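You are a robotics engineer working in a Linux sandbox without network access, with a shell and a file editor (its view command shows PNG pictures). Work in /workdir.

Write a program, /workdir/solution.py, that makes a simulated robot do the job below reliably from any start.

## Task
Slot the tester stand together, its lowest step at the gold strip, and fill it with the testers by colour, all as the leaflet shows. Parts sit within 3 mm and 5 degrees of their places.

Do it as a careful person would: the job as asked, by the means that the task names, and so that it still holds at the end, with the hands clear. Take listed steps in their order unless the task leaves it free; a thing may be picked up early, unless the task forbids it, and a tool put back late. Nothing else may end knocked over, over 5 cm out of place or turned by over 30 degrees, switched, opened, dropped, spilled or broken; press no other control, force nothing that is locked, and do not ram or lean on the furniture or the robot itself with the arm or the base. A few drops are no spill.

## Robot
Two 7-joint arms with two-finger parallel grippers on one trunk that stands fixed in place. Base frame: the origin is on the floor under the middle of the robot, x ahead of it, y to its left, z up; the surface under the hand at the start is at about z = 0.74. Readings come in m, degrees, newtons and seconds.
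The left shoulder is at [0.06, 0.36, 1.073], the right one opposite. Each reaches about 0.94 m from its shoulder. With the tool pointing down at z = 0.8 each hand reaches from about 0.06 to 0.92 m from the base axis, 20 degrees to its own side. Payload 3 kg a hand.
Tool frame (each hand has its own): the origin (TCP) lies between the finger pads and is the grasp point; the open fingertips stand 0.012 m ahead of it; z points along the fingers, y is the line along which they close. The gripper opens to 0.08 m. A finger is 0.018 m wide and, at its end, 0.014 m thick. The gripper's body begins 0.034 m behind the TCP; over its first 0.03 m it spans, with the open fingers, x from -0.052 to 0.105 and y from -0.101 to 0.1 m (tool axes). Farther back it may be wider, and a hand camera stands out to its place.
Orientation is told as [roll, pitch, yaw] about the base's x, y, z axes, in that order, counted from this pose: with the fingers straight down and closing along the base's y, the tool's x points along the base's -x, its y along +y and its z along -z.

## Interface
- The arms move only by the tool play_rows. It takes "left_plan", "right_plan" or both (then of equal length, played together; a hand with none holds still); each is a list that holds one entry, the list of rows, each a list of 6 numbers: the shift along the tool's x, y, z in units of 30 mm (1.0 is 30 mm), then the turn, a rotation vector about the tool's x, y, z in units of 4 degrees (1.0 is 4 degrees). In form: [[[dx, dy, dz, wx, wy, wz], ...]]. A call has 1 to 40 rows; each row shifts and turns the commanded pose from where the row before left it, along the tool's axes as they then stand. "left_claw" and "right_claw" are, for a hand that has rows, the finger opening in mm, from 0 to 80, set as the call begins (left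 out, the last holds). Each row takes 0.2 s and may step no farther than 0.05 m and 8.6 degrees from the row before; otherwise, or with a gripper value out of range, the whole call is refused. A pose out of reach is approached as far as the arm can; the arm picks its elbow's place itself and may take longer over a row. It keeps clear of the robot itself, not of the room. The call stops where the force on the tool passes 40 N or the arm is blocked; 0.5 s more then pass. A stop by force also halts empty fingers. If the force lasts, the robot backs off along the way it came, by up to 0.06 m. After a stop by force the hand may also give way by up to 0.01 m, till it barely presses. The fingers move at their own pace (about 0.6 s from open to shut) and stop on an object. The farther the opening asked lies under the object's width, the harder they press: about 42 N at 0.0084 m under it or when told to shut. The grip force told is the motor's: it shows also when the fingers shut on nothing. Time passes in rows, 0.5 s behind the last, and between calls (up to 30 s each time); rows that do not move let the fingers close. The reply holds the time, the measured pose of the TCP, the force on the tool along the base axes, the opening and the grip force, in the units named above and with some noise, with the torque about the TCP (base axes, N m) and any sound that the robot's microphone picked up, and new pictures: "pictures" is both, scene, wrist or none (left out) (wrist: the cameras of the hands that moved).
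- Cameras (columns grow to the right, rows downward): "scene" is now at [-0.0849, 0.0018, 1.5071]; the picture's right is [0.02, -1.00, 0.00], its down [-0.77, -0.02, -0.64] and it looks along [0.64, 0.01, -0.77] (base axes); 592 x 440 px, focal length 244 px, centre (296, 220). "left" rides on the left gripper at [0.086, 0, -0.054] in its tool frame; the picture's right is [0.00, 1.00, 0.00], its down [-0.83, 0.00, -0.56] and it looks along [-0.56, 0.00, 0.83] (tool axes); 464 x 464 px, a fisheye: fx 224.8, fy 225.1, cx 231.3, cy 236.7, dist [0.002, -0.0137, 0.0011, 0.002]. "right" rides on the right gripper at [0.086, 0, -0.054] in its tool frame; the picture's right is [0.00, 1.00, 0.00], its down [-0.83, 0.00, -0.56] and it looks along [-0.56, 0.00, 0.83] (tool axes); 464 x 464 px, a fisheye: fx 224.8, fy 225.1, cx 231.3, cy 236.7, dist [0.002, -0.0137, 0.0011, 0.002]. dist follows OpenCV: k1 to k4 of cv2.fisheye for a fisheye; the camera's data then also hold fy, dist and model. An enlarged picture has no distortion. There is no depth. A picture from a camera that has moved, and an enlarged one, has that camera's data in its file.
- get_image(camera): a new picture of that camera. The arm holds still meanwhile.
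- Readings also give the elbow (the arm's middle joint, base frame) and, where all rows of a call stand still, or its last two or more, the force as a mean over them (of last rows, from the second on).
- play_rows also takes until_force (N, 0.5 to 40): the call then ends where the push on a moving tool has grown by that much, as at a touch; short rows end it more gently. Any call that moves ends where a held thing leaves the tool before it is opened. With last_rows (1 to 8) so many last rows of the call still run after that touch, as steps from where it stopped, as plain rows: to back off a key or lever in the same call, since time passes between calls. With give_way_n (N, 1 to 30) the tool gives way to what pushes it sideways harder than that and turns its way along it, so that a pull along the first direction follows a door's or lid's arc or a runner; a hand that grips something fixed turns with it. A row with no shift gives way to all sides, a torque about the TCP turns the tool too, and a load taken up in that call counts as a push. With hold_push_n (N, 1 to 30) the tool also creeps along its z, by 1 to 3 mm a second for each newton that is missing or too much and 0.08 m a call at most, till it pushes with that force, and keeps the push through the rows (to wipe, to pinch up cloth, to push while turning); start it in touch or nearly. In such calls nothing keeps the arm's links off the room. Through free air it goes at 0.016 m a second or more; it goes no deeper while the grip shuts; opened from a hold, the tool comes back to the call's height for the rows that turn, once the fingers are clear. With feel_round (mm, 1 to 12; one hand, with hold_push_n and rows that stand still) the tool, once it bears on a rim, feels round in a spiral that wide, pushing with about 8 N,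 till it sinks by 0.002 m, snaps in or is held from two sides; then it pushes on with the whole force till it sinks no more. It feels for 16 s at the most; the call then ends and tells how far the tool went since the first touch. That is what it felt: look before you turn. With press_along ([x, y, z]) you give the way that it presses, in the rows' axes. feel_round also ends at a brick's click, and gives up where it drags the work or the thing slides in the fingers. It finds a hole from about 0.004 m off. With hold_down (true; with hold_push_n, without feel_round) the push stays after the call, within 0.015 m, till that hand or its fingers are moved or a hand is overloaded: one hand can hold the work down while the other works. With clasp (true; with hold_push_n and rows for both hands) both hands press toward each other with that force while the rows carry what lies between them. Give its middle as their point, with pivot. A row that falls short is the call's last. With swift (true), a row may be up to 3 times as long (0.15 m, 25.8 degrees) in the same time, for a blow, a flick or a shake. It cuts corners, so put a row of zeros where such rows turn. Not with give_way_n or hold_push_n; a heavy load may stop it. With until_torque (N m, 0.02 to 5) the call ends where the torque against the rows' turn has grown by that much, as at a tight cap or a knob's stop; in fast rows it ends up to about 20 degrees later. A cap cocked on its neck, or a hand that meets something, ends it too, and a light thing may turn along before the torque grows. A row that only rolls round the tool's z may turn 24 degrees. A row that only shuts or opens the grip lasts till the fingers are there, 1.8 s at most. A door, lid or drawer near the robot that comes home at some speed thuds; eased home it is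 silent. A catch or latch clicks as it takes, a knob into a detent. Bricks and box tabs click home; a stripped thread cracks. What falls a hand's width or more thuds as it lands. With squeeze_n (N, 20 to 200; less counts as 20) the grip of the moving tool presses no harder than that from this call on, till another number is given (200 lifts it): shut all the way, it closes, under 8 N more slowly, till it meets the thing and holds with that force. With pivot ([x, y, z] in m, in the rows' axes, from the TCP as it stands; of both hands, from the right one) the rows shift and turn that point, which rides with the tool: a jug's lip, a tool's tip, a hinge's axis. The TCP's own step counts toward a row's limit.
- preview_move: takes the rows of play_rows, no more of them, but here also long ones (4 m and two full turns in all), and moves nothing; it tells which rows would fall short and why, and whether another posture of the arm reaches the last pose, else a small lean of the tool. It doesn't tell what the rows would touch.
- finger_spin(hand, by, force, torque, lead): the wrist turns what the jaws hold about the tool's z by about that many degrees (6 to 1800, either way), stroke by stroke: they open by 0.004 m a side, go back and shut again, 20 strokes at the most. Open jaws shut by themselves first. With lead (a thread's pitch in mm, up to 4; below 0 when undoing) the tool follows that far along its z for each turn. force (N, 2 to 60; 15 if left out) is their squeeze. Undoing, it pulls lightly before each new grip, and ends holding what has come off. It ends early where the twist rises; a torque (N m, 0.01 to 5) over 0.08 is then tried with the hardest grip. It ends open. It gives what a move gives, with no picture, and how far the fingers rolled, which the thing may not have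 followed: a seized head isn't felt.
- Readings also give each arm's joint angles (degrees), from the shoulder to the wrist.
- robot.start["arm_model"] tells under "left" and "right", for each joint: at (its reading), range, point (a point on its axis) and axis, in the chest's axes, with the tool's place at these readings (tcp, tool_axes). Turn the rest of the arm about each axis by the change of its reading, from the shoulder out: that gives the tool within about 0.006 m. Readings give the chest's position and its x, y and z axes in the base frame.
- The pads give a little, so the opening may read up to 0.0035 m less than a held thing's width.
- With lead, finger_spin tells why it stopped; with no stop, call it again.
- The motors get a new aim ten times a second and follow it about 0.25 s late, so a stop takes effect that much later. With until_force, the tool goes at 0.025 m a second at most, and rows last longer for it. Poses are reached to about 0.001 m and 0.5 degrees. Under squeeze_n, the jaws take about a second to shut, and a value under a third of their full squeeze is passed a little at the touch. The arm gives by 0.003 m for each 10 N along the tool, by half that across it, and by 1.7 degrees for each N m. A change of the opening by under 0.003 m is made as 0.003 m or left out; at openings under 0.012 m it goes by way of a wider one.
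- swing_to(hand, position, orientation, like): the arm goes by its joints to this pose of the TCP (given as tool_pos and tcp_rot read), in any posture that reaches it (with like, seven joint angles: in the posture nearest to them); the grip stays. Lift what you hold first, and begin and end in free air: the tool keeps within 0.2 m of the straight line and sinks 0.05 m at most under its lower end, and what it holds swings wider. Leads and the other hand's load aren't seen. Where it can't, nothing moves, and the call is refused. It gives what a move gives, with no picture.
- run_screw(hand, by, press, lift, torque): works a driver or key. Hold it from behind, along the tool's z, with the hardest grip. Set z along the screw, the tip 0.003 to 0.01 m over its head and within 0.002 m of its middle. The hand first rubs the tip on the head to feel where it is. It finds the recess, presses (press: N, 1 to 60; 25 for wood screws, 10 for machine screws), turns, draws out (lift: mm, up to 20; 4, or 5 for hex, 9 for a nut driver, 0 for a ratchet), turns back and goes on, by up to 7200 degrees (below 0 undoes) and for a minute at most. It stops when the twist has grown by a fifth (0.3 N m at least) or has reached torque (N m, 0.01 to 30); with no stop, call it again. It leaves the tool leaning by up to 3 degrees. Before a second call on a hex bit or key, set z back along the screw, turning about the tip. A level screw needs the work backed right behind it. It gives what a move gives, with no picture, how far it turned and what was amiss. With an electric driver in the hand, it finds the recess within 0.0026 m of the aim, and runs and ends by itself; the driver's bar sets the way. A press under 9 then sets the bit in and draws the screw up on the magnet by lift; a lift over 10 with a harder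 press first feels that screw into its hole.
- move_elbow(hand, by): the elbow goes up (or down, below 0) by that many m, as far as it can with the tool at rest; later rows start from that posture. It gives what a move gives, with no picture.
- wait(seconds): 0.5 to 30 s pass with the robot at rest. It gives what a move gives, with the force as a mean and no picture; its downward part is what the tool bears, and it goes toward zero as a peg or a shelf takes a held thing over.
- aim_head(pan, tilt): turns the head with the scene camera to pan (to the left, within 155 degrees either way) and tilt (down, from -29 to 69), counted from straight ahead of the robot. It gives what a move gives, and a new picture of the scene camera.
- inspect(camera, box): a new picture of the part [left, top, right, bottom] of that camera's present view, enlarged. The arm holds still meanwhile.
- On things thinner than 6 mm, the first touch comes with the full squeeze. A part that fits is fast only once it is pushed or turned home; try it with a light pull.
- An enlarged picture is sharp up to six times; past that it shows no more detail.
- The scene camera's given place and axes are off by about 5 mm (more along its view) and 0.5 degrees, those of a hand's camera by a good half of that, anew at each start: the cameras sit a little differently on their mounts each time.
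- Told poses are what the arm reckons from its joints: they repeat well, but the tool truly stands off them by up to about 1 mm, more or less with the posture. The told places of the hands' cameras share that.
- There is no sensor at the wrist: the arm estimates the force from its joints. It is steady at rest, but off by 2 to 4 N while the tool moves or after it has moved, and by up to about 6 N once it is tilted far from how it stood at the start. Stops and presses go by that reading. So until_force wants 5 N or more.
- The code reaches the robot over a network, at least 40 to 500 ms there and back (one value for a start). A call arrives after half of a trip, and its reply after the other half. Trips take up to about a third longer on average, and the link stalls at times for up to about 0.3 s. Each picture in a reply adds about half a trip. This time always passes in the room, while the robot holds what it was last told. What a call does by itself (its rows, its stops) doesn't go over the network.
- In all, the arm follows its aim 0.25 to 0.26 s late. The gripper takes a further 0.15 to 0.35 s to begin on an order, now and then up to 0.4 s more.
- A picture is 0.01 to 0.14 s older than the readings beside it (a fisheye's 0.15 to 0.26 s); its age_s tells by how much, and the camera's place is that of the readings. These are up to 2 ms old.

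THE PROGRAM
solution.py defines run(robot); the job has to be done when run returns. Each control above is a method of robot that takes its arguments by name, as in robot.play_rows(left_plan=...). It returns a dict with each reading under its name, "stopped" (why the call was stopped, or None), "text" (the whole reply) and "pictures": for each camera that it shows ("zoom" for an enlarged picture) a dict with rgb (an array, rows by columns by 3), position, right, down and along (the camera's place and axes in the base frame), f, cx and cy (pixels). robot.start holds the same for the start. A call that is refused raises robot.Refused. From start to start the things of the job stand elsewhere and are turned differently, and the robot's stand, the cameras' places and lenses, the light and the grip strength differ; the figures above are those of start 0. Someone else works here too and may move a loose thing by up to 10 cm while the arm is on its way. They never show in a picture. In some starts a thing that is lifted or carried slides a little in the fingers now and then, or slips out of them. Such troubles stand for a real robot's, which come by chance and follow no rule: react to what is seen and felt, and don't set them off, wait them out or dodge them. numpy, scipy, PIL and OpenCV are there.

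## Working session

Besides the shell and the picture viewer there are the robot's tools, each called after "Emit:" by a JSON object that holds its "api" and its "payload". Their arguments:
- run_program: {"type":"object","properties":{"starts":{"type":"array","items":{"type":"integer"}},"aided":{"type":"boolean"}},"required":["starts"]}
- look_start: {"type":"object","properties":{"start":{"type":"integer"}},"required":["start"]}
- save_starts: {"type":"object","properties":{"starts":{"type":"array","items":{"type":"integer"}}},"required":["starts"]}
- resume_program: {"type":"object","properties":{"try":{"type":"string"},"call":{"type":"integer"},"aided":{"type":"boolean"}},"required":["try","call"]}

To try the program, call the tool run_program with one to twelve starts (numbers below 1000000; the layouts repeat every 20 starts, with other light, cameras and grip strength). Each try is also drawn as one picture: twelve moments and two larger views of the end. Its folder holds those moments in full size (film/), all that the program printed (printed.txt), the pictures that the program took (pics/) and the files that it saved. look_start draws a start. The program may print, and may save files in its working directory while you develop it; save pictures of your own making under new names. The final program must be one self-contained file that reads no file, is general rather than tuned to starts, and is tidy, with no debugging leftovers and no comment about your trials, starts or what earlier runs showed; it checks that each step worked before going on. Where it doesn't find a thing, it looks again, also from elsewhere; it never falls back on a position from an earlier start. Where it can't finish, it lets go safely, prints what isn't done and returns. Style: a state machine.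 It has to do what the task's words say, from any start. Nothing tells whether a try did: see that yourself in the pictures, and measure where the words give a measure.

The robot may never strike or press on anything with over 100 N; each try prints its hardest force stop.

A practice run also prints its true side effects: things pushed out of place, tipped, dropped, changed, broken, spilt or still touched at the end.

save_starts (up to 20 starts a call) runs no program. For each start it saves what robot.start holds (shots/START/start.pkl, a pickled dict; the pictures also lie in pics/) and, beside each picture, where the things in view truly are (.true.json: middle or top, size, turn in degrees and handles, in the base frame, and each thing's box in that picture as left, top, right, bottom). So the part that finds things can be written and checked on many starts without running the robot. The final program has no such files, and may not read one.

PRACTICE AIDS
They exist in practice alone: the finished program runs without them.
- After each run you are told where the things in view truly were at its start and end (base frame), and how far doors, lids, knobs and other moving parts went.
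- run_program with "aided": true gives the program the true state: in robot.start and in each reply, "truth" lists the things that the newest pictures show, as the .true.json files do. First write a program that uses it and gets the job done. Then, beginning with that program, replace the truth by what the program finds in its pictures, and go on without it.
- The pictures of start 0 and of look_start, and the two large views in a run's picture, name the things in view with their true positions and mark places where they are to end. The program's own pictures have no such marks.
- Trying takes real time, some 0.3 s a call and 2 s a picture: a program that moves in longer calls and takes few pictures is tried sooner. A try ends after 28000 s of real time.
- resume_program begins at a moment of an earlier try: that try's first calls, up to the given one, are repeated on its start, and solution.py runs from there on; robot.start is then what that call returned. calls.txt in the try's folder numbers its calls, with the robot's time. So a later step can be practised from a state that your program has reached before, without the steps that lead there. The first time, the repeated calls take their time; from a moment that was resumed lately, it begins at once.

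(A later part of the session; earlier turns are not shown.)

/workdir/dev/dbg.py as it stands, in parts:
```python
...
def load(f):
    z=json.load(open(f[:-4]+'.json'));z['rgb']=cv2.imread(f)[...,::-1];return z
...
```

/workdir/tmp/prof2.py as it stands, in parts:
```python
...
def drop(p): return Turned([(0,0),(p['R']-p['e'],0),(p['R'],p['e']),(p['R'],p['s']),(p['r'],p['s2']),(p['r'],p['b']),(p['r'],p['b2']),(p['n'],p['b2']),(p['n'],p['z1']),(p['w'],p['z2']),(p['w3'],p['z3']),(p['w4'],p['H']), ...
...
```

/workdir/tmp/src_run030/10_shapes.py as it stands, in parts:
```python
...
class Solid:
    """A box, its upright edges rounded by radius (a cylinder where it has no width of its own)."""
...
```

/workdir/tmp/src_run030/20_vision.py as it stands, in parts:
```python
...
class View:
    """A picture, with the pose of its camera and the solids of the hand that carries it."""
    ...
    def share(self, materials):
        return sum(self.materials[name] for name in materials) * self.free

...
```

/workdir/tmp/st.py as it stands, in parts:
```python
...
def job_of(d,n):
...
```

Emit:
{"api": "run_program", "payload": {"starts": [200,202,203,204,205,208,211,212,214,215,217,218], "aided": true}}

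```text
start 200: the program ran to its end; ended at 85 s after 40 calls; force stops 0; side effects: none; picture: runs/031_start200/film.png
truly, at the start (base frame, m): stand plinth middle [0.588, -0.025, 0.753], turned -7.0 degrees; stepped cheek middle [0.635, -0.192, 0.82], turned 0.0 degrees; stepped cheek middle [0.634, -0.242, 0.82], turned 0.0 degrees; cross brace middle [0.634, -0.292, 0.766], turned 0.0 degrees; header sign middle [0.634, -0.342, 0.801], turned 0.0 degrees; tester pot middle [0.379, -0.223, 0.76], turned 20.0 degrees; tester pot middle [0.343, 0.102, 0.76], turned 78.0 degrees; tester pot middle [0.343, -0.374, 0.76], turned -153.0 degrees; pot shelf middle [0.561, 0.3, 0.746], turned 3.0 degrees; tester dropper middle [0.482, 0.5, 0.784], turned 134.0 degrees; tester dropper middle [0.405, -0.32, 0.784], turned -160.0 degrees; tester dropper middle [0.408, 0.093, 0.784], turned 99.0 degrees; tester dropper middle [0.409, -0.04, 0.784], turned -175.0 degrees; bottle shelf middle [0.566, 0.216, 0.746], turned 0.0 degrees; tester spray middle [0.394, 0.018, 0.784], turned -60.0 degrees; tester spray middle [0.588, -0.447, 0.784], turned 37.0 degrees
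truly, at the end (base frame, m): stand plinth middle [0.588, -0.025, 0.753], turned -7.0 degrees; stepped cheek middle [0.633, -0.192, 0.82], turned 0.0 degrees; stepped cheek middle [0.634, -0.242, 0.82], turned 0.0 degrees; cross brace middle [0.634, -0.292, 0.766], turned 0.0 degrees; header sign middle [0.634, -0.342, 0.801], turned 0.0 degrees; tester pot middle [0.379, -0.223, 0.76], turned 20.0 degrees; tester pot middle [0.343, 0.102, 0.76], turned 78.0 degrees; tester pot middle [0.343, -0.374, 0.76], turned -153.0 degrees; pot shelf middle [0.561, 0.3, 0.746], turned 3.0 degrees; tester dropper middle [0.482, 0.5, 0.784], turned 134.0 degrees; tester dropper middle [0.405, -0.32, 0.784], turned -160.0 degrees; tester dropper middle [0.408, 0.093, 0.784], turned 99.0 degrees; tester dropper middle [0.409, -0.04, 0.784], turned -175.0 degrees; bottle shelf middle [0.566, 0.216, 0.746], turned 0.0 degrees; tester spray middle [0.394, 0.018, 0.784], turned -60.0 degrees; tester spray middle [0.588, -0.447, 0.784], turned 37.0 degrees
DROP left cheek 35.0

start 202: the program ran to its end; ended at 120 s after 67 calls; force stops 0; side effects: none; picture: runs/031_start202/film.png
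truly, at the start (base frame, m): stand plinth middle [0.591, 0.016, 0.753], turned -101.0 degrees; stepped cheek middle [0.59, -0.181, 0.82], turned 2.0 degrees; stepped cheek middle [0.592, -0.231, 0.82], turned 2.0 degrees; cross brace middle [0.594, -0.281, 0.766], turned 2.0 degrees; header sign middle [0.596, -0.331, 0.801], turned 2.0 degrees; tester pot middle [0.433, -0.407, 0.76], turned -12.0 degrees; tester pot middle [0.34, 0.242, 0.76], turned -74.0 degrees; tester pot middle [0.373, -0.21, 0.76], turned 105.0 degrees; pot shelf middle [0.589, 0.322, 0.746], turned -1.0 degrees; tester dropper middle [0.413, 0.209, 0.784], turned -92.0 degrees; tester dropper middle [0.642, -0.395, 0.784], turned -61.0 degrees; tester dropper middle [0.346, -0.117, 0.784], turned 28.0 degrees; tester dropper middle [0.413, -0.121, 0.784], turned 5.0 degrees; bottle shelf middle [0.589, 0.222, 0.746], turned 2.0 degrees; tester spray middle [0.41, -0.046, 0.784], turned -177.0 degrees; tester spray middle [0.513, -0.436, 0.784], turned -116.0 degrees
truly, at the end (base frame, m): stand plinth middle [0.591, 0.016, 0.753], turned -101.0 degrees; stepped cheek middle [0.617, 0.121, 0.826], turned -11.0 degrees; stepped cheek middle [0.592, -0.231, 0.82], turned 2.0 degrees; cross brace middle [0.594, -0.281, 0.766], turned 2.0 degrees; header sign middle [0.596, -0.331, 0.801], turned 2.0 degrees; tester pot middle [0.433, -0.407, 0.76], turned -12.0 degrees; tester pot middle [0.34, 0.242, 0.76], turned -74.0 degrees; tester pot middle [0.373, -0.21, 0.76], turned 105.0 degrees; pot shelf middle [0.589, 0.322, 0.746], turned -1.0 degrees; tester dropper middle [0.413, 0.209, 0.784], turned -92.0 degrees; tester dropper middle [0.642, -0.395, 0.784], turned -61.0 degrees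; tester dropper middle [0.346, -0.117, 0.784], turned 28.0 degrees; tester dropper middle [0.413, -0.121, 0.784], turned 5.0 degrees; bottle shelf middle [0.589, 0.222, 0.746], turned 2.0 degrees; tester spray middle [0.41, -0.046, 0.784], turned -177.0 degrees; tester spray middle [0.513, -0.436, 0.784], turned -116.0 degrees
DROP right cheek 15.0

start 203: the program ran to its end; ended at 102 s after 44 calls; force stops 0; side effects: none; picture: runs/031_start203/film.png
truly, at the start (base frame, m): stand plinth middle [0.606, 0.054, 0.753], turned 82.0 degrees; stepped cheek middle [0.585, -0.135, 0.82], turned 0.0 degrees; stepped cheek middle [0.585, -0.185, 0.82], turned 0.0 degrees; cross brace middle [0.585, -0.235, 0.766], turned 0.0 degrees; header sign middle [0.585, -0.285, 0.801], turned 0.0 degrees; tester pot middle [0.366, -0.243, 0.76], turned 164.0 degrees; tester pot middle [0.414, 0.079, 0.76], turned 178.0 degrees; tester pot middle [0.397, -0.157, 0.76], turned -120.0 degrees; pot shelf middle [0.578, 0.356, 0.746], turned -2.0 degrees; tester dropper middle [0.402, 0.309, 0.784], turned -134.0 degrees; tester dropper middle [0.412, -0.337, 0.784], turned -33.0 degrees; tester dropper middle [0.361, -0.091, 0.784], turned -93.0 degrees; tester dropper middle [0.431, -0.042, 0.784], turned 69.0 degrees; bottle shelf middle [0.566, 0.257, 0.746], turned -4.0 degrees; tester spray middle [0.409, 0.016, 0.784], turned 133.0 degrees; tester spray middle [0.624, -0.36, 0.784], turned -44.0 degrees
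truly, at the end (base frame, m): stand plinth middle [0.606, 0.054, 0.753], turned 82.0 degrees; stepped cheek middle [0.584, -0.135, 0.82], turned 0.0 degrees; stepped cheek middle [0.585, -0.185, 0.82], turned 0.0 degrees; cross brace middle [0.585, -0.235, 0.766], turned 0.0 degrees; header sign middle [0.585, -0.285, 0.801], turned 0.0 degrees; tester pot middle [0.366, -0.243, 0.76], turned 164.0 degrees; tester pot middle [0.414, 0.079, 0.76], turned 178.0 degrees; tester pot middle [0.397, -0.157, 0.76], turned -120.0 degrees; pot shelf middle [0.578, 0.356, 0.746], turned -2.0 degrees; tester dropper middle [0.402, 0.309, 0.784], turned -134.0 degrees; tester dropper middle [0.412, -0.337, 0.784], turned -33.0 degrees; tester dropper middle [0.361, -0.091, 0.784], turned -93.0 degrees; tester dropper middle [0.431, -0.042, 0.784], turned 69.0 degrees; bottle shelf middle [0.566, 0.257, 0.746], turned -4.0 degrees; tester spray middle [0.409, 0.016, 0.784], turned 133.0 degrees; tester spray middle [0.624, -0.36, 0.784], turned -44.0 degrees
DROP left cheek 0.0

start 204: the program ran to its end; ended at 197 s after 106 calls; force stops 0; side effects: none; picture: runs/031_start204/film.png
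truly, at the start (base frame, m): stand plinth middle [0.592, -0.071, 0.753], turned -86.0 degrees; stepped cheek middle [0.632, -0.265, 0.82], turned -1.0 degrees; stepped cheek middle [0.631, -0.315, 0.82], turned -1.0 degrees; cross brace middle [0.63, -0.365, 0.766], turned -1.0 degrees; header sign middle [0.628, -0.415, 0.801], turned -1.0 degrees; tester pot middle [0.422, -0.031, 0.76], turned 132.0 degrees; tester pot middle [0.355, 0.161, 0.76], turned -76.0 degrees; tester pot middle [0.347, -0.376, 0.76], turned 179.0 degrees; pot shelf middle [0.604, 0.214, 0.746], turned 0.0 degrees; tester dropper middle [0.401, 0.284, 0.784], turned -179.0 degrees; tester dropper middle [0.407, -0.422, 0.784], turned -167.0 degrees; tester dropper middle [0.33, -0.268, 0.784], turned 80.0 degrees; tester dropper middle [0.373, 0.098, 0.784], turned -157.0 degrees; bottle shelf middle [0.567, 0.128, 0.746], turned -2.0 degrees; tester spray middle [0.424, -0.296, 0.784], turned 43.0 degrees; tester spray middle [0.353, -0.158, 0.784], turned 22.0 degrees
truly, at the end (base frame, m): stand plinth middle [0.592, -0.071, 0.753], turned -86.0 degrees; stepped cheek middle [0.589, 0.037, 0.826], turned 4.0 degrees; stepped cheek middle [0.605, -0.179, 0.826], turned 4.0 degrees; cross brace middle [0.63, -0.365, 0.766], turned -1.0 degrees; header sign middle [0.626, -0.415, 0.801], turned -1.0 degrees; tester pot middle [0.422, -0.031, 0.76], turned 132.0 degrees; tester pot middle [0.355, 0.161, 0.76], turned -76.0 degrees; tester pot middle [0.347, -0.376, 0.76], turned 179.0 degrees; pot shelf middle [0.604, 0.214, 0.746], turned 0.0 degrees; tester dropper middle [0.401, 0.284, 0.784], turned -179.0 degrees; tester dropper middle [0.407, -0.422, 0.784], turned -167.0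 degrees; tester dropper middle [0.33, -0.268, 0.784], turned 80.0 degrees; tester dropper middle [0.373, 0.098, 0.784], turned -157.0 degrees; bottle shelf middle [0.567, 0.128, 0.746], turned -2.0 degrees; tester spray middle [0.424, -0.296, 0.784], turned 43.0 degrees; tester spray middle [0.353, -0.158, 0.784], turned 22.0 degrees
DROP header sign 100.0

start 205: the program ran to its end; ended at 148 s after 93 calls; force stops 0; side effects: none; picture: runs/031_start205/film.png
truly, at the start (base frame, m): stand plinth middle [0.597, 0.009, 0.753], turned -97.0 degrees; stepped cheek middle [0.617, -0.207, 0.82], turned 3.0 degrees; stepped cheek middle [0.619, -0.257, 0.82], turned 3.0 degrees; cross brace middle [0.621, -0.307, 0.766], turned 3.0 degrees; header sign middle [0.624, -0.357, 0.801], turned 3.0 degrees; tester pot middle [0.418, -0.169, 0.76], turned 30.0 degrees; tester pot middle [0.471, 0.387, 0.76], turned -69.0 degrees; tester pot middle [0.43, -0.333, 0.76], turned 40.0 degrees; pot shelf middle [0.58, 0.306, 0.746], turned -1.0 degrees; tester dropper middle [0.375, 0.309, 0.784], turned 77.0 degrees; tester dropper middle [0.374, -0.233, 0.784], turned 12.0 degrees; tester dropper middle [0.379, 0.141, 0.784], turned 161.0 degrees; tester dropper middle [0.405, -0.053, 0.784], turned -148.0 degrees; bottle shelf middle [0.586, 0.216, 0.746], turned -6.0 degrees; tester spray middle [0.329, 0.001, 0.784], turned -26.0 degrees; tester spray middle [0.328, -0.108, 0.784], turned 114.0 degrees
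truly, at the end (base frame, m): stand plinth middle [0.597, 0.009, 0.753], turned -97.0 degrees; stepped cheek middle [0.614, 0.116, 0.826], turned -6.0 degrees; stepped cheek middle [0.59, -0.098, 0.826], turned -6.0 degrees; cross brace middle [0.621, -0.307, 0.766], turned 3.0 degrees; header sign middle [0.619, -0.357, 0.808], turned 3.0 degrees; tester pot middle [0.418, -0.169, 0.76], turned 30.0 degrees; tester pot middle [0.471, 0.387, 0.76], turned -69.0 degrees; tester pot middle [0.43, -0.333, 0.76], turned 40.0 degrees; pot shelf middle [0.58, 0.306, 0.746], turned -1.0 degrees; tester dropper middle [0.375, 0.309, 0.784], turned 77.0 degrees; tester dropper middle [0.374, -0.233, 0.784], turned 12.0 degrees; tester dropper middle [0.379, 0.141, 0.784], turned 161.0 degrees; tester dropper middle [0.405, -0.053, 0.784], turned -148.0 degrees; bottle shelf middle [0.586, 0.216, 0.746], turned -6.0 degrees; tester spray middle [0.329, 0.001, 0.784], turned -26.0 degrees; tester spray middle [0.328, -0.108, 0.784], turned 114.0 degrees
DROP header sign 60.0

start 208: the program ran to its end; ended at 221 s after 114 calls; force stops 0; side effects: stand sign is still touched; picture: runs/031_start208/film.png
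truly, at the start (base frame, m): stand plinth middle [0.613, -0.032, 0.753], turned -84.0 degrees; stepped cheek middle [0.596, -0.229, 0.82], turned -1.0 degrees; stepped cheek middle [0.595, -0.279, 0.82], turned -1.0 degrees; cross brace middle [0.594, -0.329, 0.766], turned -1.0 degrees; header sign middle [0.593, -0.379, 0.801], turned -1.0 degrees; tester pot middle [0.419, -0.149, 0.76], turned 37.0 degrees; tester pot middle [0.405, 0.095, 0.76], turned -83.0 degrees; tester pot middle [0.348, -0.245, 0.76], turned 59.0 degrees; pot shelf middle [0.551, 0.276, 0.746], turned 0.0 degrees; tester dropper middle [0.401, 0.212, 0.784], turned 150.0 degrees; tester dropper middle [0.765, -0.443, 0.784], turned 167.0 degrees; tester dropper middle [0.367, 0.348, 0.784], turned 18.0 degrees; tester dropper middle [0.36, -0.02, 0.784], turned 141.0 degrees; bottle shelf middle [0.586, 0.175, 0.746], turned -3.0 degrees; tester spray middle [0.333, 0.112, 0.784], turned -16.0 degrees; tester spray middle [0.464, -0.501, 0.784], turned -48.0 degrees
truly, at the end (base frame, m): stand plinth middle [0.613, -0.032, 0.753], turned -84.0 degrees; stepped cheek middle [0.608, 0.076, 0.826], turned 6.0 degrees; stepped cheek middle [0.629, -0.139, 0.826], turned 6.0 degrees; cross brace middle [0.559, -0.321, 0.763], turned -17.0 degrees; header sign middle [0.404, 0.561, 1.106], turned 138.0 degrees; tester pot middle [0.419, -0.149, 0.76], turned 37.0 degrees; tester pot middle [0.405, 0.095, 0.76], turned -83.0 degrees; tester pot middle [0.348, -0.245, 0.76], turned 59.0 degrees; pot shelf middle [0.551, 0.276, 0.746], turned 0.0 degrees; tester dropper middle [0.401, 0.212, 0.784], turned 150.0 degrees; tester dropper middle [0.765, -0.443, 0.784], turned 167.0 degrees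; tester dropper middle [0.367, 0.348, 0.784], turned 18.0 degrees; tester dropper middle [0.36, -0.02, 0.784], turned 141.0 degrees; bottle shelf middle [0.586, 0.175, 0.746], turned -3.0 degrees; tester spray middle [0.333, 0.112, 0.784], turned -16.0 degrees; tester spray middle [0.464, -0.501, 0.784], turned -48.0 degrees
DROP cross brace 35.0

start 211: the program ran to its end; ended at 91 s after 43 calls; force stops 0; side effects: none; picture: runs/031_start211/film.png
truly, at the start (base frame, m): stand plinth middle [0.571, 0.074, 0.753], turned -91.0 degrees; stepped cheek middle [0.568, -0.104, 0.82], turned -1.0 degrees; stepped cheek middle [0.567, -0.154, 0.82], turned -1.0 degrees; cross brace middle [0.567, -0.204, 0.766], turned -1.0 degrees; header sign middle [0.566, -0.254, 0.801], turned -1.0 degrees; tester pot middle [0.348, -0.343, 0.76], turned -50.0 degrees; tester pot middle [0.388, 0.333, 0.76], turned -71.0 degrees; tester pot middle [0.541, -0.355, 0.76], turned -126.0 degrees; pot shelf middle [0.599, 0.345, 0.746], turned -2.0 degrees; tester dropper middle [0.404, 0.399, 0.784], turned -51.0 degrees; tester dropper middle [0.727, -0.377, 0.784], turned -26.0 degrees; tester dropper middle [0.384, 0.082, 0.784], turned 112.0 degrees; tester dropper middle [0.339, -0.157, 0.784], turned 93.0 degrees; bottle shelf middle [0.567, 0.259, 0.746], turned 1.0 degrees; tester spray middle [0.343, 0.451, 0.784], turned -124.0 degrees; tester spray middle [0.377, -0.274, 0.784], turned -12.0 degrees
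truly, at the end (base frame, m): stand plinth middle [0.571, 0.074, 0.753], turned -91.0 degrees; stepped cheek middle [0.566, -0.103, 0.82], turned -1.0 degrees; stepped cheek middle [0.567, -0.154, 0.82], turned -1.0 degrees; cross brace middle [0.567, -0.204, 0.766], turned -1.0 degrees; header sign middle [0.566, -0.254, 0.801], turned -1.0 degrees; tester pot middle [0.348, -0.343, 0.76], turned -50.0 degrees; tester pot middle [0.388, 0.333, 0.76], turned -71.0 degrees; tester pot middle [0.541, -0.355, 0.76], turned -126.0 degrees; pot shelf middle [0.599, 0.345, 0.746], turned -2.0 degrees; tester dropper middle [0.404, 0.399, 0.784], turned -51.0 degrees; tester dropper middle [0.727, -0.377, 0.784], turned -26.0 degrees; tester dropper middle [0.384, 0.082, 0.784], turned 112.0 degrees; tester dropper middle [0.339, -0.157, 0.784], turned 93.0 degrees; bottle shelf middle [0.567, 0.259, 0.746], turned 1.0 degrees; tester spray middle [0.343, 0.451, 0.784], turned -124.0 degrees; tester spray middle [0.377, -0.274, 0.784], turned -12.0 degrees
DROP left cheek 100.0

start 212: the program ran to its end; ended at 175 s after 94 calls; force stops 0; side effects: none; picture: runs/031_start212/film.png
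truly, at the start (base frame, m): stand plinth middle [0.711, -0.055, 0.753], turned -94.0 degrees; stepped cheek middle [0.73, -0.243, 0.82], turned -2.0 degrees; stepped cheek middle [0.728, -0.293, 0.82], turned -2.0 degrees; cross brace middle [0.726, -0.343, 0.766], turned -2.0 degrees; header sign middle [0.724, -0.393, 0.801], turned -2.0 degrees; tester pot middle [0.524, -0.293, 0.76], turned 112.0 degrees; tester pot middle [0.514, 0.035, 0.76], turned 54.0 degrees; tester pot middle [0.684, -0.507, 0.76], turned -111.0 degrees; pot shelf middle [0.685, 0.255, 0.746], turned 0.0 degrees; tester dropper middle [0.5, 0.396, 0.784], turned -51.0 degrees; tester dropper middle [0.437, -0.289, 0.784], turned 110.0 degrees; tester dropper middle [0.463, 0.254, 0.784], turned -34.0 degrees; tester dropper middle [0.514, -0.08, 0.784], turned 135.0 degrees; bottle shelf middle [0.642, 0.162, 0.746], turned -10.0 degrees; tester spray middle [0.469, 0.142, 0.784], turned 156.0 degrees; tester spray middle [0.433, -0.36, 0.784], turned 166.0 degrees
truly, at the end (base frame, m): stand plinth middle [0.712, -0.055, 0.753], turned -94.0 degrees; stepped cheek middle [0.724, 0.053, 0.826], turned -4.0 degrees; stepped cheek middle [0.71, -0.163, 0.826], turned -4.0 degrees; cross brace middle [0.726, -0.343, 0.766], turned -2.0 degrees; header sign middle [0.722, -0.393, 0.801], turned -2.0 degrees; tester pot middle [0.524, -0.293, 0.76], turned 112.0 degrees; tester pot middle [0.514, 0.035, 0.76], turned 54.0 degrees; tester pot middle [0.684, -0.507, 0.76], turned -111.0 degrees; pot shelf middle [0.685, 0.255, 0.746], turned 0.0 degrees; tester dropper middle [0.5, 0.396, 0.784], turned -51.0 degrees; tester dropper middle [0.437, -0.289, 0.784], turned 110.0 degrees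; tester dropper middle [0.463, 0.254, 0.784], turned -34.0 degrees; tester dropper middle [0.514, -0.08, 0.784], turned 135.0 degrees; bottle shelf middle [0.642, 0.162, 0.746], turned -10.0 degrees; tester spray middle [0.469, 0.142, 0.784], turned 156.0 degrees; tester spray middle [0.433, -0.36, 0.784], turned 166.0 degrees
DROP header sign 0.0

start 214: the program ran to its end; ended at 187 s after 93 calls; force stops 0; side effects: none; picture: runs/031_start214/film.png
truly, at the start (base frame, m): stand plinth middle [0.649, -0.038, 0.753], turned -92.0 degrees; stepped cheek middle [0.65, -0.238, 0.82], turned 6.0 degrees; stepped cheek middle [0.655, -0.288, 0.82], turned 6.0 degrees; cross brace middle [0.66, -0.338, 0.766], turned 6.0 degrees; header sign middle [0.665, -0.387, 0.801], turned 6.0 degrees; tester pot middle [0.461, -0.042, 0.76], turned -29.0 degrees; tester pot middle [0.484, 0.047, 0.76], turned -168.0 degrees; tester pot middle [0.411, -0.291, 0.76], turned -173.0 degrees; pot shelf middle [0.611, 0.235, 0.746], turned 10.0 degrees; tester dropper middle [0.433, 0.419, 0.784], turned -33.0 degrees; tester dropper middle [0.44, -0.413, 0.784], turned 98.0 degrees; tester dropper middle [0.447, 0.127, 0.784], turned -22.0 degrees; tester dropper middle [0.398, -0.003, 0.784], turned -102.0 degrees; bottle shelf middle [0.652, 0.144, 0.746], turned 0.0 degrees; tester spray middle [0.631, 0.437, 0.784], turned 58.0 degrees; tester spray middle [0.437, -0.208, 0.784], turned -48.0 degrees
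truly, at the end (base frame, m): stand plinth middle [0.649, -0.038, 0.753], turned -92.0 degrees; stepped cheek middle [0.657, 0.07, 0.826], turned -2.0 degrees; stepped cheek middle [0.651, -0.146, 0.826], turned -2.0 degrees; cross brace middle [0.66, -0.338, 0.766], turned 6.0 degrees; header sign middle [0.664, -0.391, 0.801], turned 5.0 degrees; tester pot middle [0.461, -0.042, 0.76], turned -29.0 degrees; tester pot middle [0.484, 0.047, 0.76], turned -168.0 degrees; tester pot middle [0.411, -0.291, 0.76], turned -173.0 degrees; pot shelf middle [0.611, 0.235, 0.746], turned 10.0 degrees; tester dropper middle [0.433, 0.419, 0.784], turned -33.0 degrees; tester dropper middle [0.44, -0.413, 0.784], turned 98.0 degrees; tester dropper middle [0.447, 0.127, 0.784], turned -22.0 degrees; tester dropper middle [0.398, -0.003, 0.784], turned -102.0 degrees; bottle shelf middle [0.652, 0.144, 0.746], turned 0.0 degrees; tester spray middle [0.631, 0.437, 0.784], turned 58.0 degrees; tester spray middle [0.437, -0.208, 0.784], turned -48.0 degrees
DROP header sign 15.0

start 215: the program ran to its end; ended at 90 s after 42 calls; force stops 0; side effects: none; picture: runs/031_start215/film.png
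truly, at the start (base frame, m): stand plinth middle [0.504, -0.08, 0.753], turned 2.0 degrees; stepped cheek middle [0.505, -0.282, 0.82], turned -17.0 degrees; stepped cheek middle [0.49, -0.329, 0.82], turned -17.0 degrees; cross brace middle [0.476, -0.377, 0.766], turned -17.0 degrees; header sign middle [0.461, -0.425, 0.801], turned -17.0 degrees; tester pot middle [0.253, -0.436, 0.76], turned -91.0 degrees; tester pot middle [0.346, 0.42, 0.76], turned -59.0 degrees; tester pot middle [0.309, -0.031, 0.76], turned -87.0 degrees; pot shelf middle [0.468, 0.262, 0.746], turned 0.0 degrees; tester dropper middle [0.242, 0.158, 0.784], turned -177.0 degrees; tester dropper middle [0.234, -0.135, 0.784], turned 7.0 degrees; tester dropper middle [0.315, 0.054, 0.784], turned 140.0 degrees; tester dropper middle [0.481, 0.084, 0.784], turned -7.0 degrees; bottle shelf middle [0.485, 0.17, 0.746], turned 0.0 degrees; tester spray middle [0.311, -0.147, 0.784], turned 138.0 degrees; tester spray middle [0.242, -0.274, 0.784], turned -106.0 degrees
truly, at the end (base frame, m): stand plinth middle [0.504, -0.08, 0.753], turned 2.0 degrees; stepped cheek middle [0.505, -0.282, 0.82], turned -17.0 degrees; stepped cheek middle [0.49, -0.329, 0.82], turned -17.0 degrees; cross brace middle [0.476, -0.377, 0.766], turned -17.0 degrees; header sign middle [0.461, -0.425, 0.801], turned -17.0 degrees; tester pot middle [0.253, -0.436, 0.76], turned -91.0 degrees; tester pot middle [0.346, 0.42, 0.76], turned -59.0 degrees; tester pot middle [0.309, -0.031, 0.76], turned -87.0 degrees; pot shelf middle [0.468, 0.262, 0.746], turned 0.0 degrees; tester dropper middle [0.242, 0.158, 0.784], turned -177.0 degrees; tester dropper middle [0.234, -0.135, 0.784], turned 7.0 degrees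; tester dropper middle [0.315, 0.054, 0.784], turned 140.0 degrees; tester dropper middle [0.481, 0.084, 0.784], turned -7.0 degrees; bottle shelf middle [0.485, 0.17, 0.746], turned 0.0 degrees; tester spray middle [0.311, -0.147, 0.784], turned 138.0 degrees; tester spray middle [0.242, -0.274, 0.784], turned -106.0 degrees
DROP left cheek 35.0

start 217: the program ran to its end; ended at 117 s after 65 calls; force stops 0; side effects: none; picture: runs/031_start217/film.png
truly, at the start (base frame, m): stand plinth middle [0.503, -0.039, 0.753], turned -94.0 degrees; stepped cheek middle [0.602, -0.226, 0.82], turned -1.0 degrees; stepped cheek middle [0.601, -0.276, 0.82], turned -1.0 degrees; cross brace middle [0.6, -0.326, 0.766], turned -1.0 degrees; header sign middle [0.6, -0.376, 0.801], turned -1.0 degrees; tester pot middle [0.328, -0.224, 0.76], turned 41.0 degrees; tester pot middle [0.268, 0.221, 0.76], turned 18.0 degrees; tester pot middle [0.354, -0.375, 0.76], turned -47.0 degrees; pot shelf middle [0.471, 0.265, 0.746], turned 3.0 degrees; tester dropper middle [0.29, 0.123, 0.784], turned 20.0 degrees; tester dropper middle [0.387, -0.3, 0.784], turned 150.0 degrees; tester dropper middle [0.295, 0.35, 0.784], turned -6.0 degrees; tester dropper middle [0.258, -0.144, 0.784], turned 39.0 degrees; bottle shelf middle [0.471, 0.184, 0.746], turned 0.0 degrees; tester spray middle [0.291, -0.043, 0.784], turned -90.0 degrees; tester spray middle [0.341, -0.445, 0.784], turned -4.0 degrees
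truly, at the end (base frame, m): stand plinth middle [0.503, -0.039, 0.753], turned -94.0 degrees; stepped cheek middle [0.516, 0.069, 0.826], turned -4.0 degrees; stepped cheek middle [0.601, -0.276, 0.82], turned -1.0 degrees; cross brace middle [0.6, -0.326, 0.766], turned -1.0 degrees; header sign middle [0.6, -0.376, 0.801], turned -1.0 degrees; tester pot middle [0.328, -0.224, 0.76], turned 41.0 degrees; tester pot middle [0.268, 0.221, 0.76], turned 18.0 degrees; tester pot middle [0.354, -0.375, 0.76], turned -47.0 degrees; pot shelf middle [0.471, 0.265, 0.746], turned 3.0 degrees; tester dropper middle [0.29, 0.123, 0.784], turned 20.0 degrees; tester dropper middle [0.387, -0.3, 0.784], turned 150.0 degrees; tester dropper middle [0.295, 0.35, 0.784], turned -6.0 degrees; tester dropper middle [0.258, -0.144, 0.784], turned 39.0 degrees; bottle shelf middle [0.471, 0.184, 0.746], turned 0.0 degrees; tester spray middle [0.291, -0.043, 0.784], turned -90.0 degrees; tester spray middle [0.341, -0.445, 0.784], turned -4.0 degrees
DROP right cheek 0.0

start 218: the program ran to its end; ended at 82 s after 40 calls; force stops 0; side effects: none; picture: runs/031_start218/film.png
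truly, at the start (base frame, m): stand plinth middle [0.611, 0.053, 0.753], turned -91.0 degrees; stepped cheek middle [0.599, -0.161, 0.82], turned 5.0 degrees; stepped cheek middle [0.603, -0.211, 0.82], turned 5.0 degrees; cross brace middle [0.607, -0.261, 0.766], turned 5.0 degrees; header sign middle [0.611, -0.31, 0.801], turned 5.0 degrees; tester pot middle [0.379, -0.019, 0.76], turned -38.0 degrees; tester pot middle [0.425, 0.202, 0.76], turned -33.0 degrees; tester pot middle [0.393, -0.205, 0.76], turned -125.0 degrees; pot shelf middle [0.603, 0.349, 0.746], turned 2.0 degrees; tester dropper middle [0.359, 0.268, 0.784], turned 36.0 degrees; tester dropper middle [0.458, -0.38, 0.784], turned 132.0 degrees; tester dropper middle [0.425, 0.341, 0.784], turned 88.0 degrees; tester dropper middle [0.374, -0.113, 0.784], turned 41.0 degrees; bottle shelf middle [0.613, 0.259, 0.746], turned 0.0 degrees; tester spray middle [0.441, 0.28, 0.784], turned 103.0 degrees; tester spray middle [0.37, 0.127, 0.784], turned 140.0 degrees
truly, at the end (base frame, m): stand plinth middle [0.611, 0.053, 0.753], turned -91.0 degrees; stepped cheek middle [0.597, -0.161, 0.82], turned 5.0 degrees; stepped cheek middle [0.603, -0.211, 0.82], turned 5.0 degrees; cross brace middle [0.607, -0.261, 0.766], turned 5.0 degrees; header sign middle [0.611, -0.31, 0.801], turned 5.0 degrees; tester pot middle [0.379, -0.019, 0.76], turned -38.0 degrees; tester pot middle [0.425, 0.202, 0.76], turned -33.0 degrees; tester pot middle [0.393, -0.205, 0.76], turned -125.0 degrees; pot shelf middle [0.603, 0.349, 0.746], turned 2.0 degrees; tester dropper middle [0.359, 0.268, 0.784], turned 36.0 degrees; tester dropper middle [0.458, -0.38, 0.784], turned 132.0 degrees; tester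 dropper middle [0.425, 0.341, 0.784], turned 88.0 degrees; tester dropper middle [0.374, -0.113, 0.784], turned 41.0 degrees; bottle shelf middle [0.613, 0.259, 0.746], turned 0.0 degrees; tester spray middle [0.441, 0.28, 0.784], turned 103.0 degrees; tester spray middle [0.37, 0.127, 0.784], turned 140.0 degrees
DROP left cheek 100.0
```

```bash
cd /workdir && cat > tmp/drops.py <<'EOF'
exec(open('/workdir/tmp/st.py').read())
def undump(d):
    v=View.__new__(View); v.rgb=d['rgb'].astype(np.float32)/255
    for k in('pose','told','focal','centre','distortion'): setattr(v,k,d[k])
    v.size=np.array(v.rgb.shape[1::-1]); v.hand=[Solid(*s) for s in d['hand']]; return v
def drop_of(d):
    D=pickle.load(open(f'/workdir/runs/{d}/drop.pkl','rb')); J,P=job_of(d,D['call'])
    return J,P,P[D['name']],[undump(v) for v in D['views']],D
EOF
cat > tmp/t2.py <<'EOF'
exec(open('/workdir/tmp/drops.py').read())
rows=[]
for d in ('031_start208','031_start205'):
    J,P,t,views,D=drop_of(d)
    print([x for x in (D['truth'] or []) if 'brace' in str(x)])
    rows.append(np.hstack([cv2.resize((v.rgb[...,::-1]*255).astype(np.uint8),(400,400)) for v in views]))
    rows.append(np.hstack([cv2.resize(cv2.cvtColor((v.share(['sign'] if 'sign' in t.name else ['wood'])*255).astype(np.uint8),8),(400,400)) for v in views]))
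cv2.imwrite('/workdir/tmp/m.png',np.vstack(rows))
EOF
python3 tmp/t2.py
```

```text
[{'name': 'cross brace', 'centre': [0.559, -0.321, 0.763], 'size': [0.25, 0.006, 0.04], 'yaw': -17.0, 'tilt': 90, 'foot_top_z': [0.76, 0.766]}]
[{'name': 'cross brace', 'centre': [0.621, -0.307, 0.766], 'size': [0.25, 0.006, 0.04], 'yaw': 3.0, 'tilt': 0, 'foot_top_z': [0.746, 0.786]}]
```

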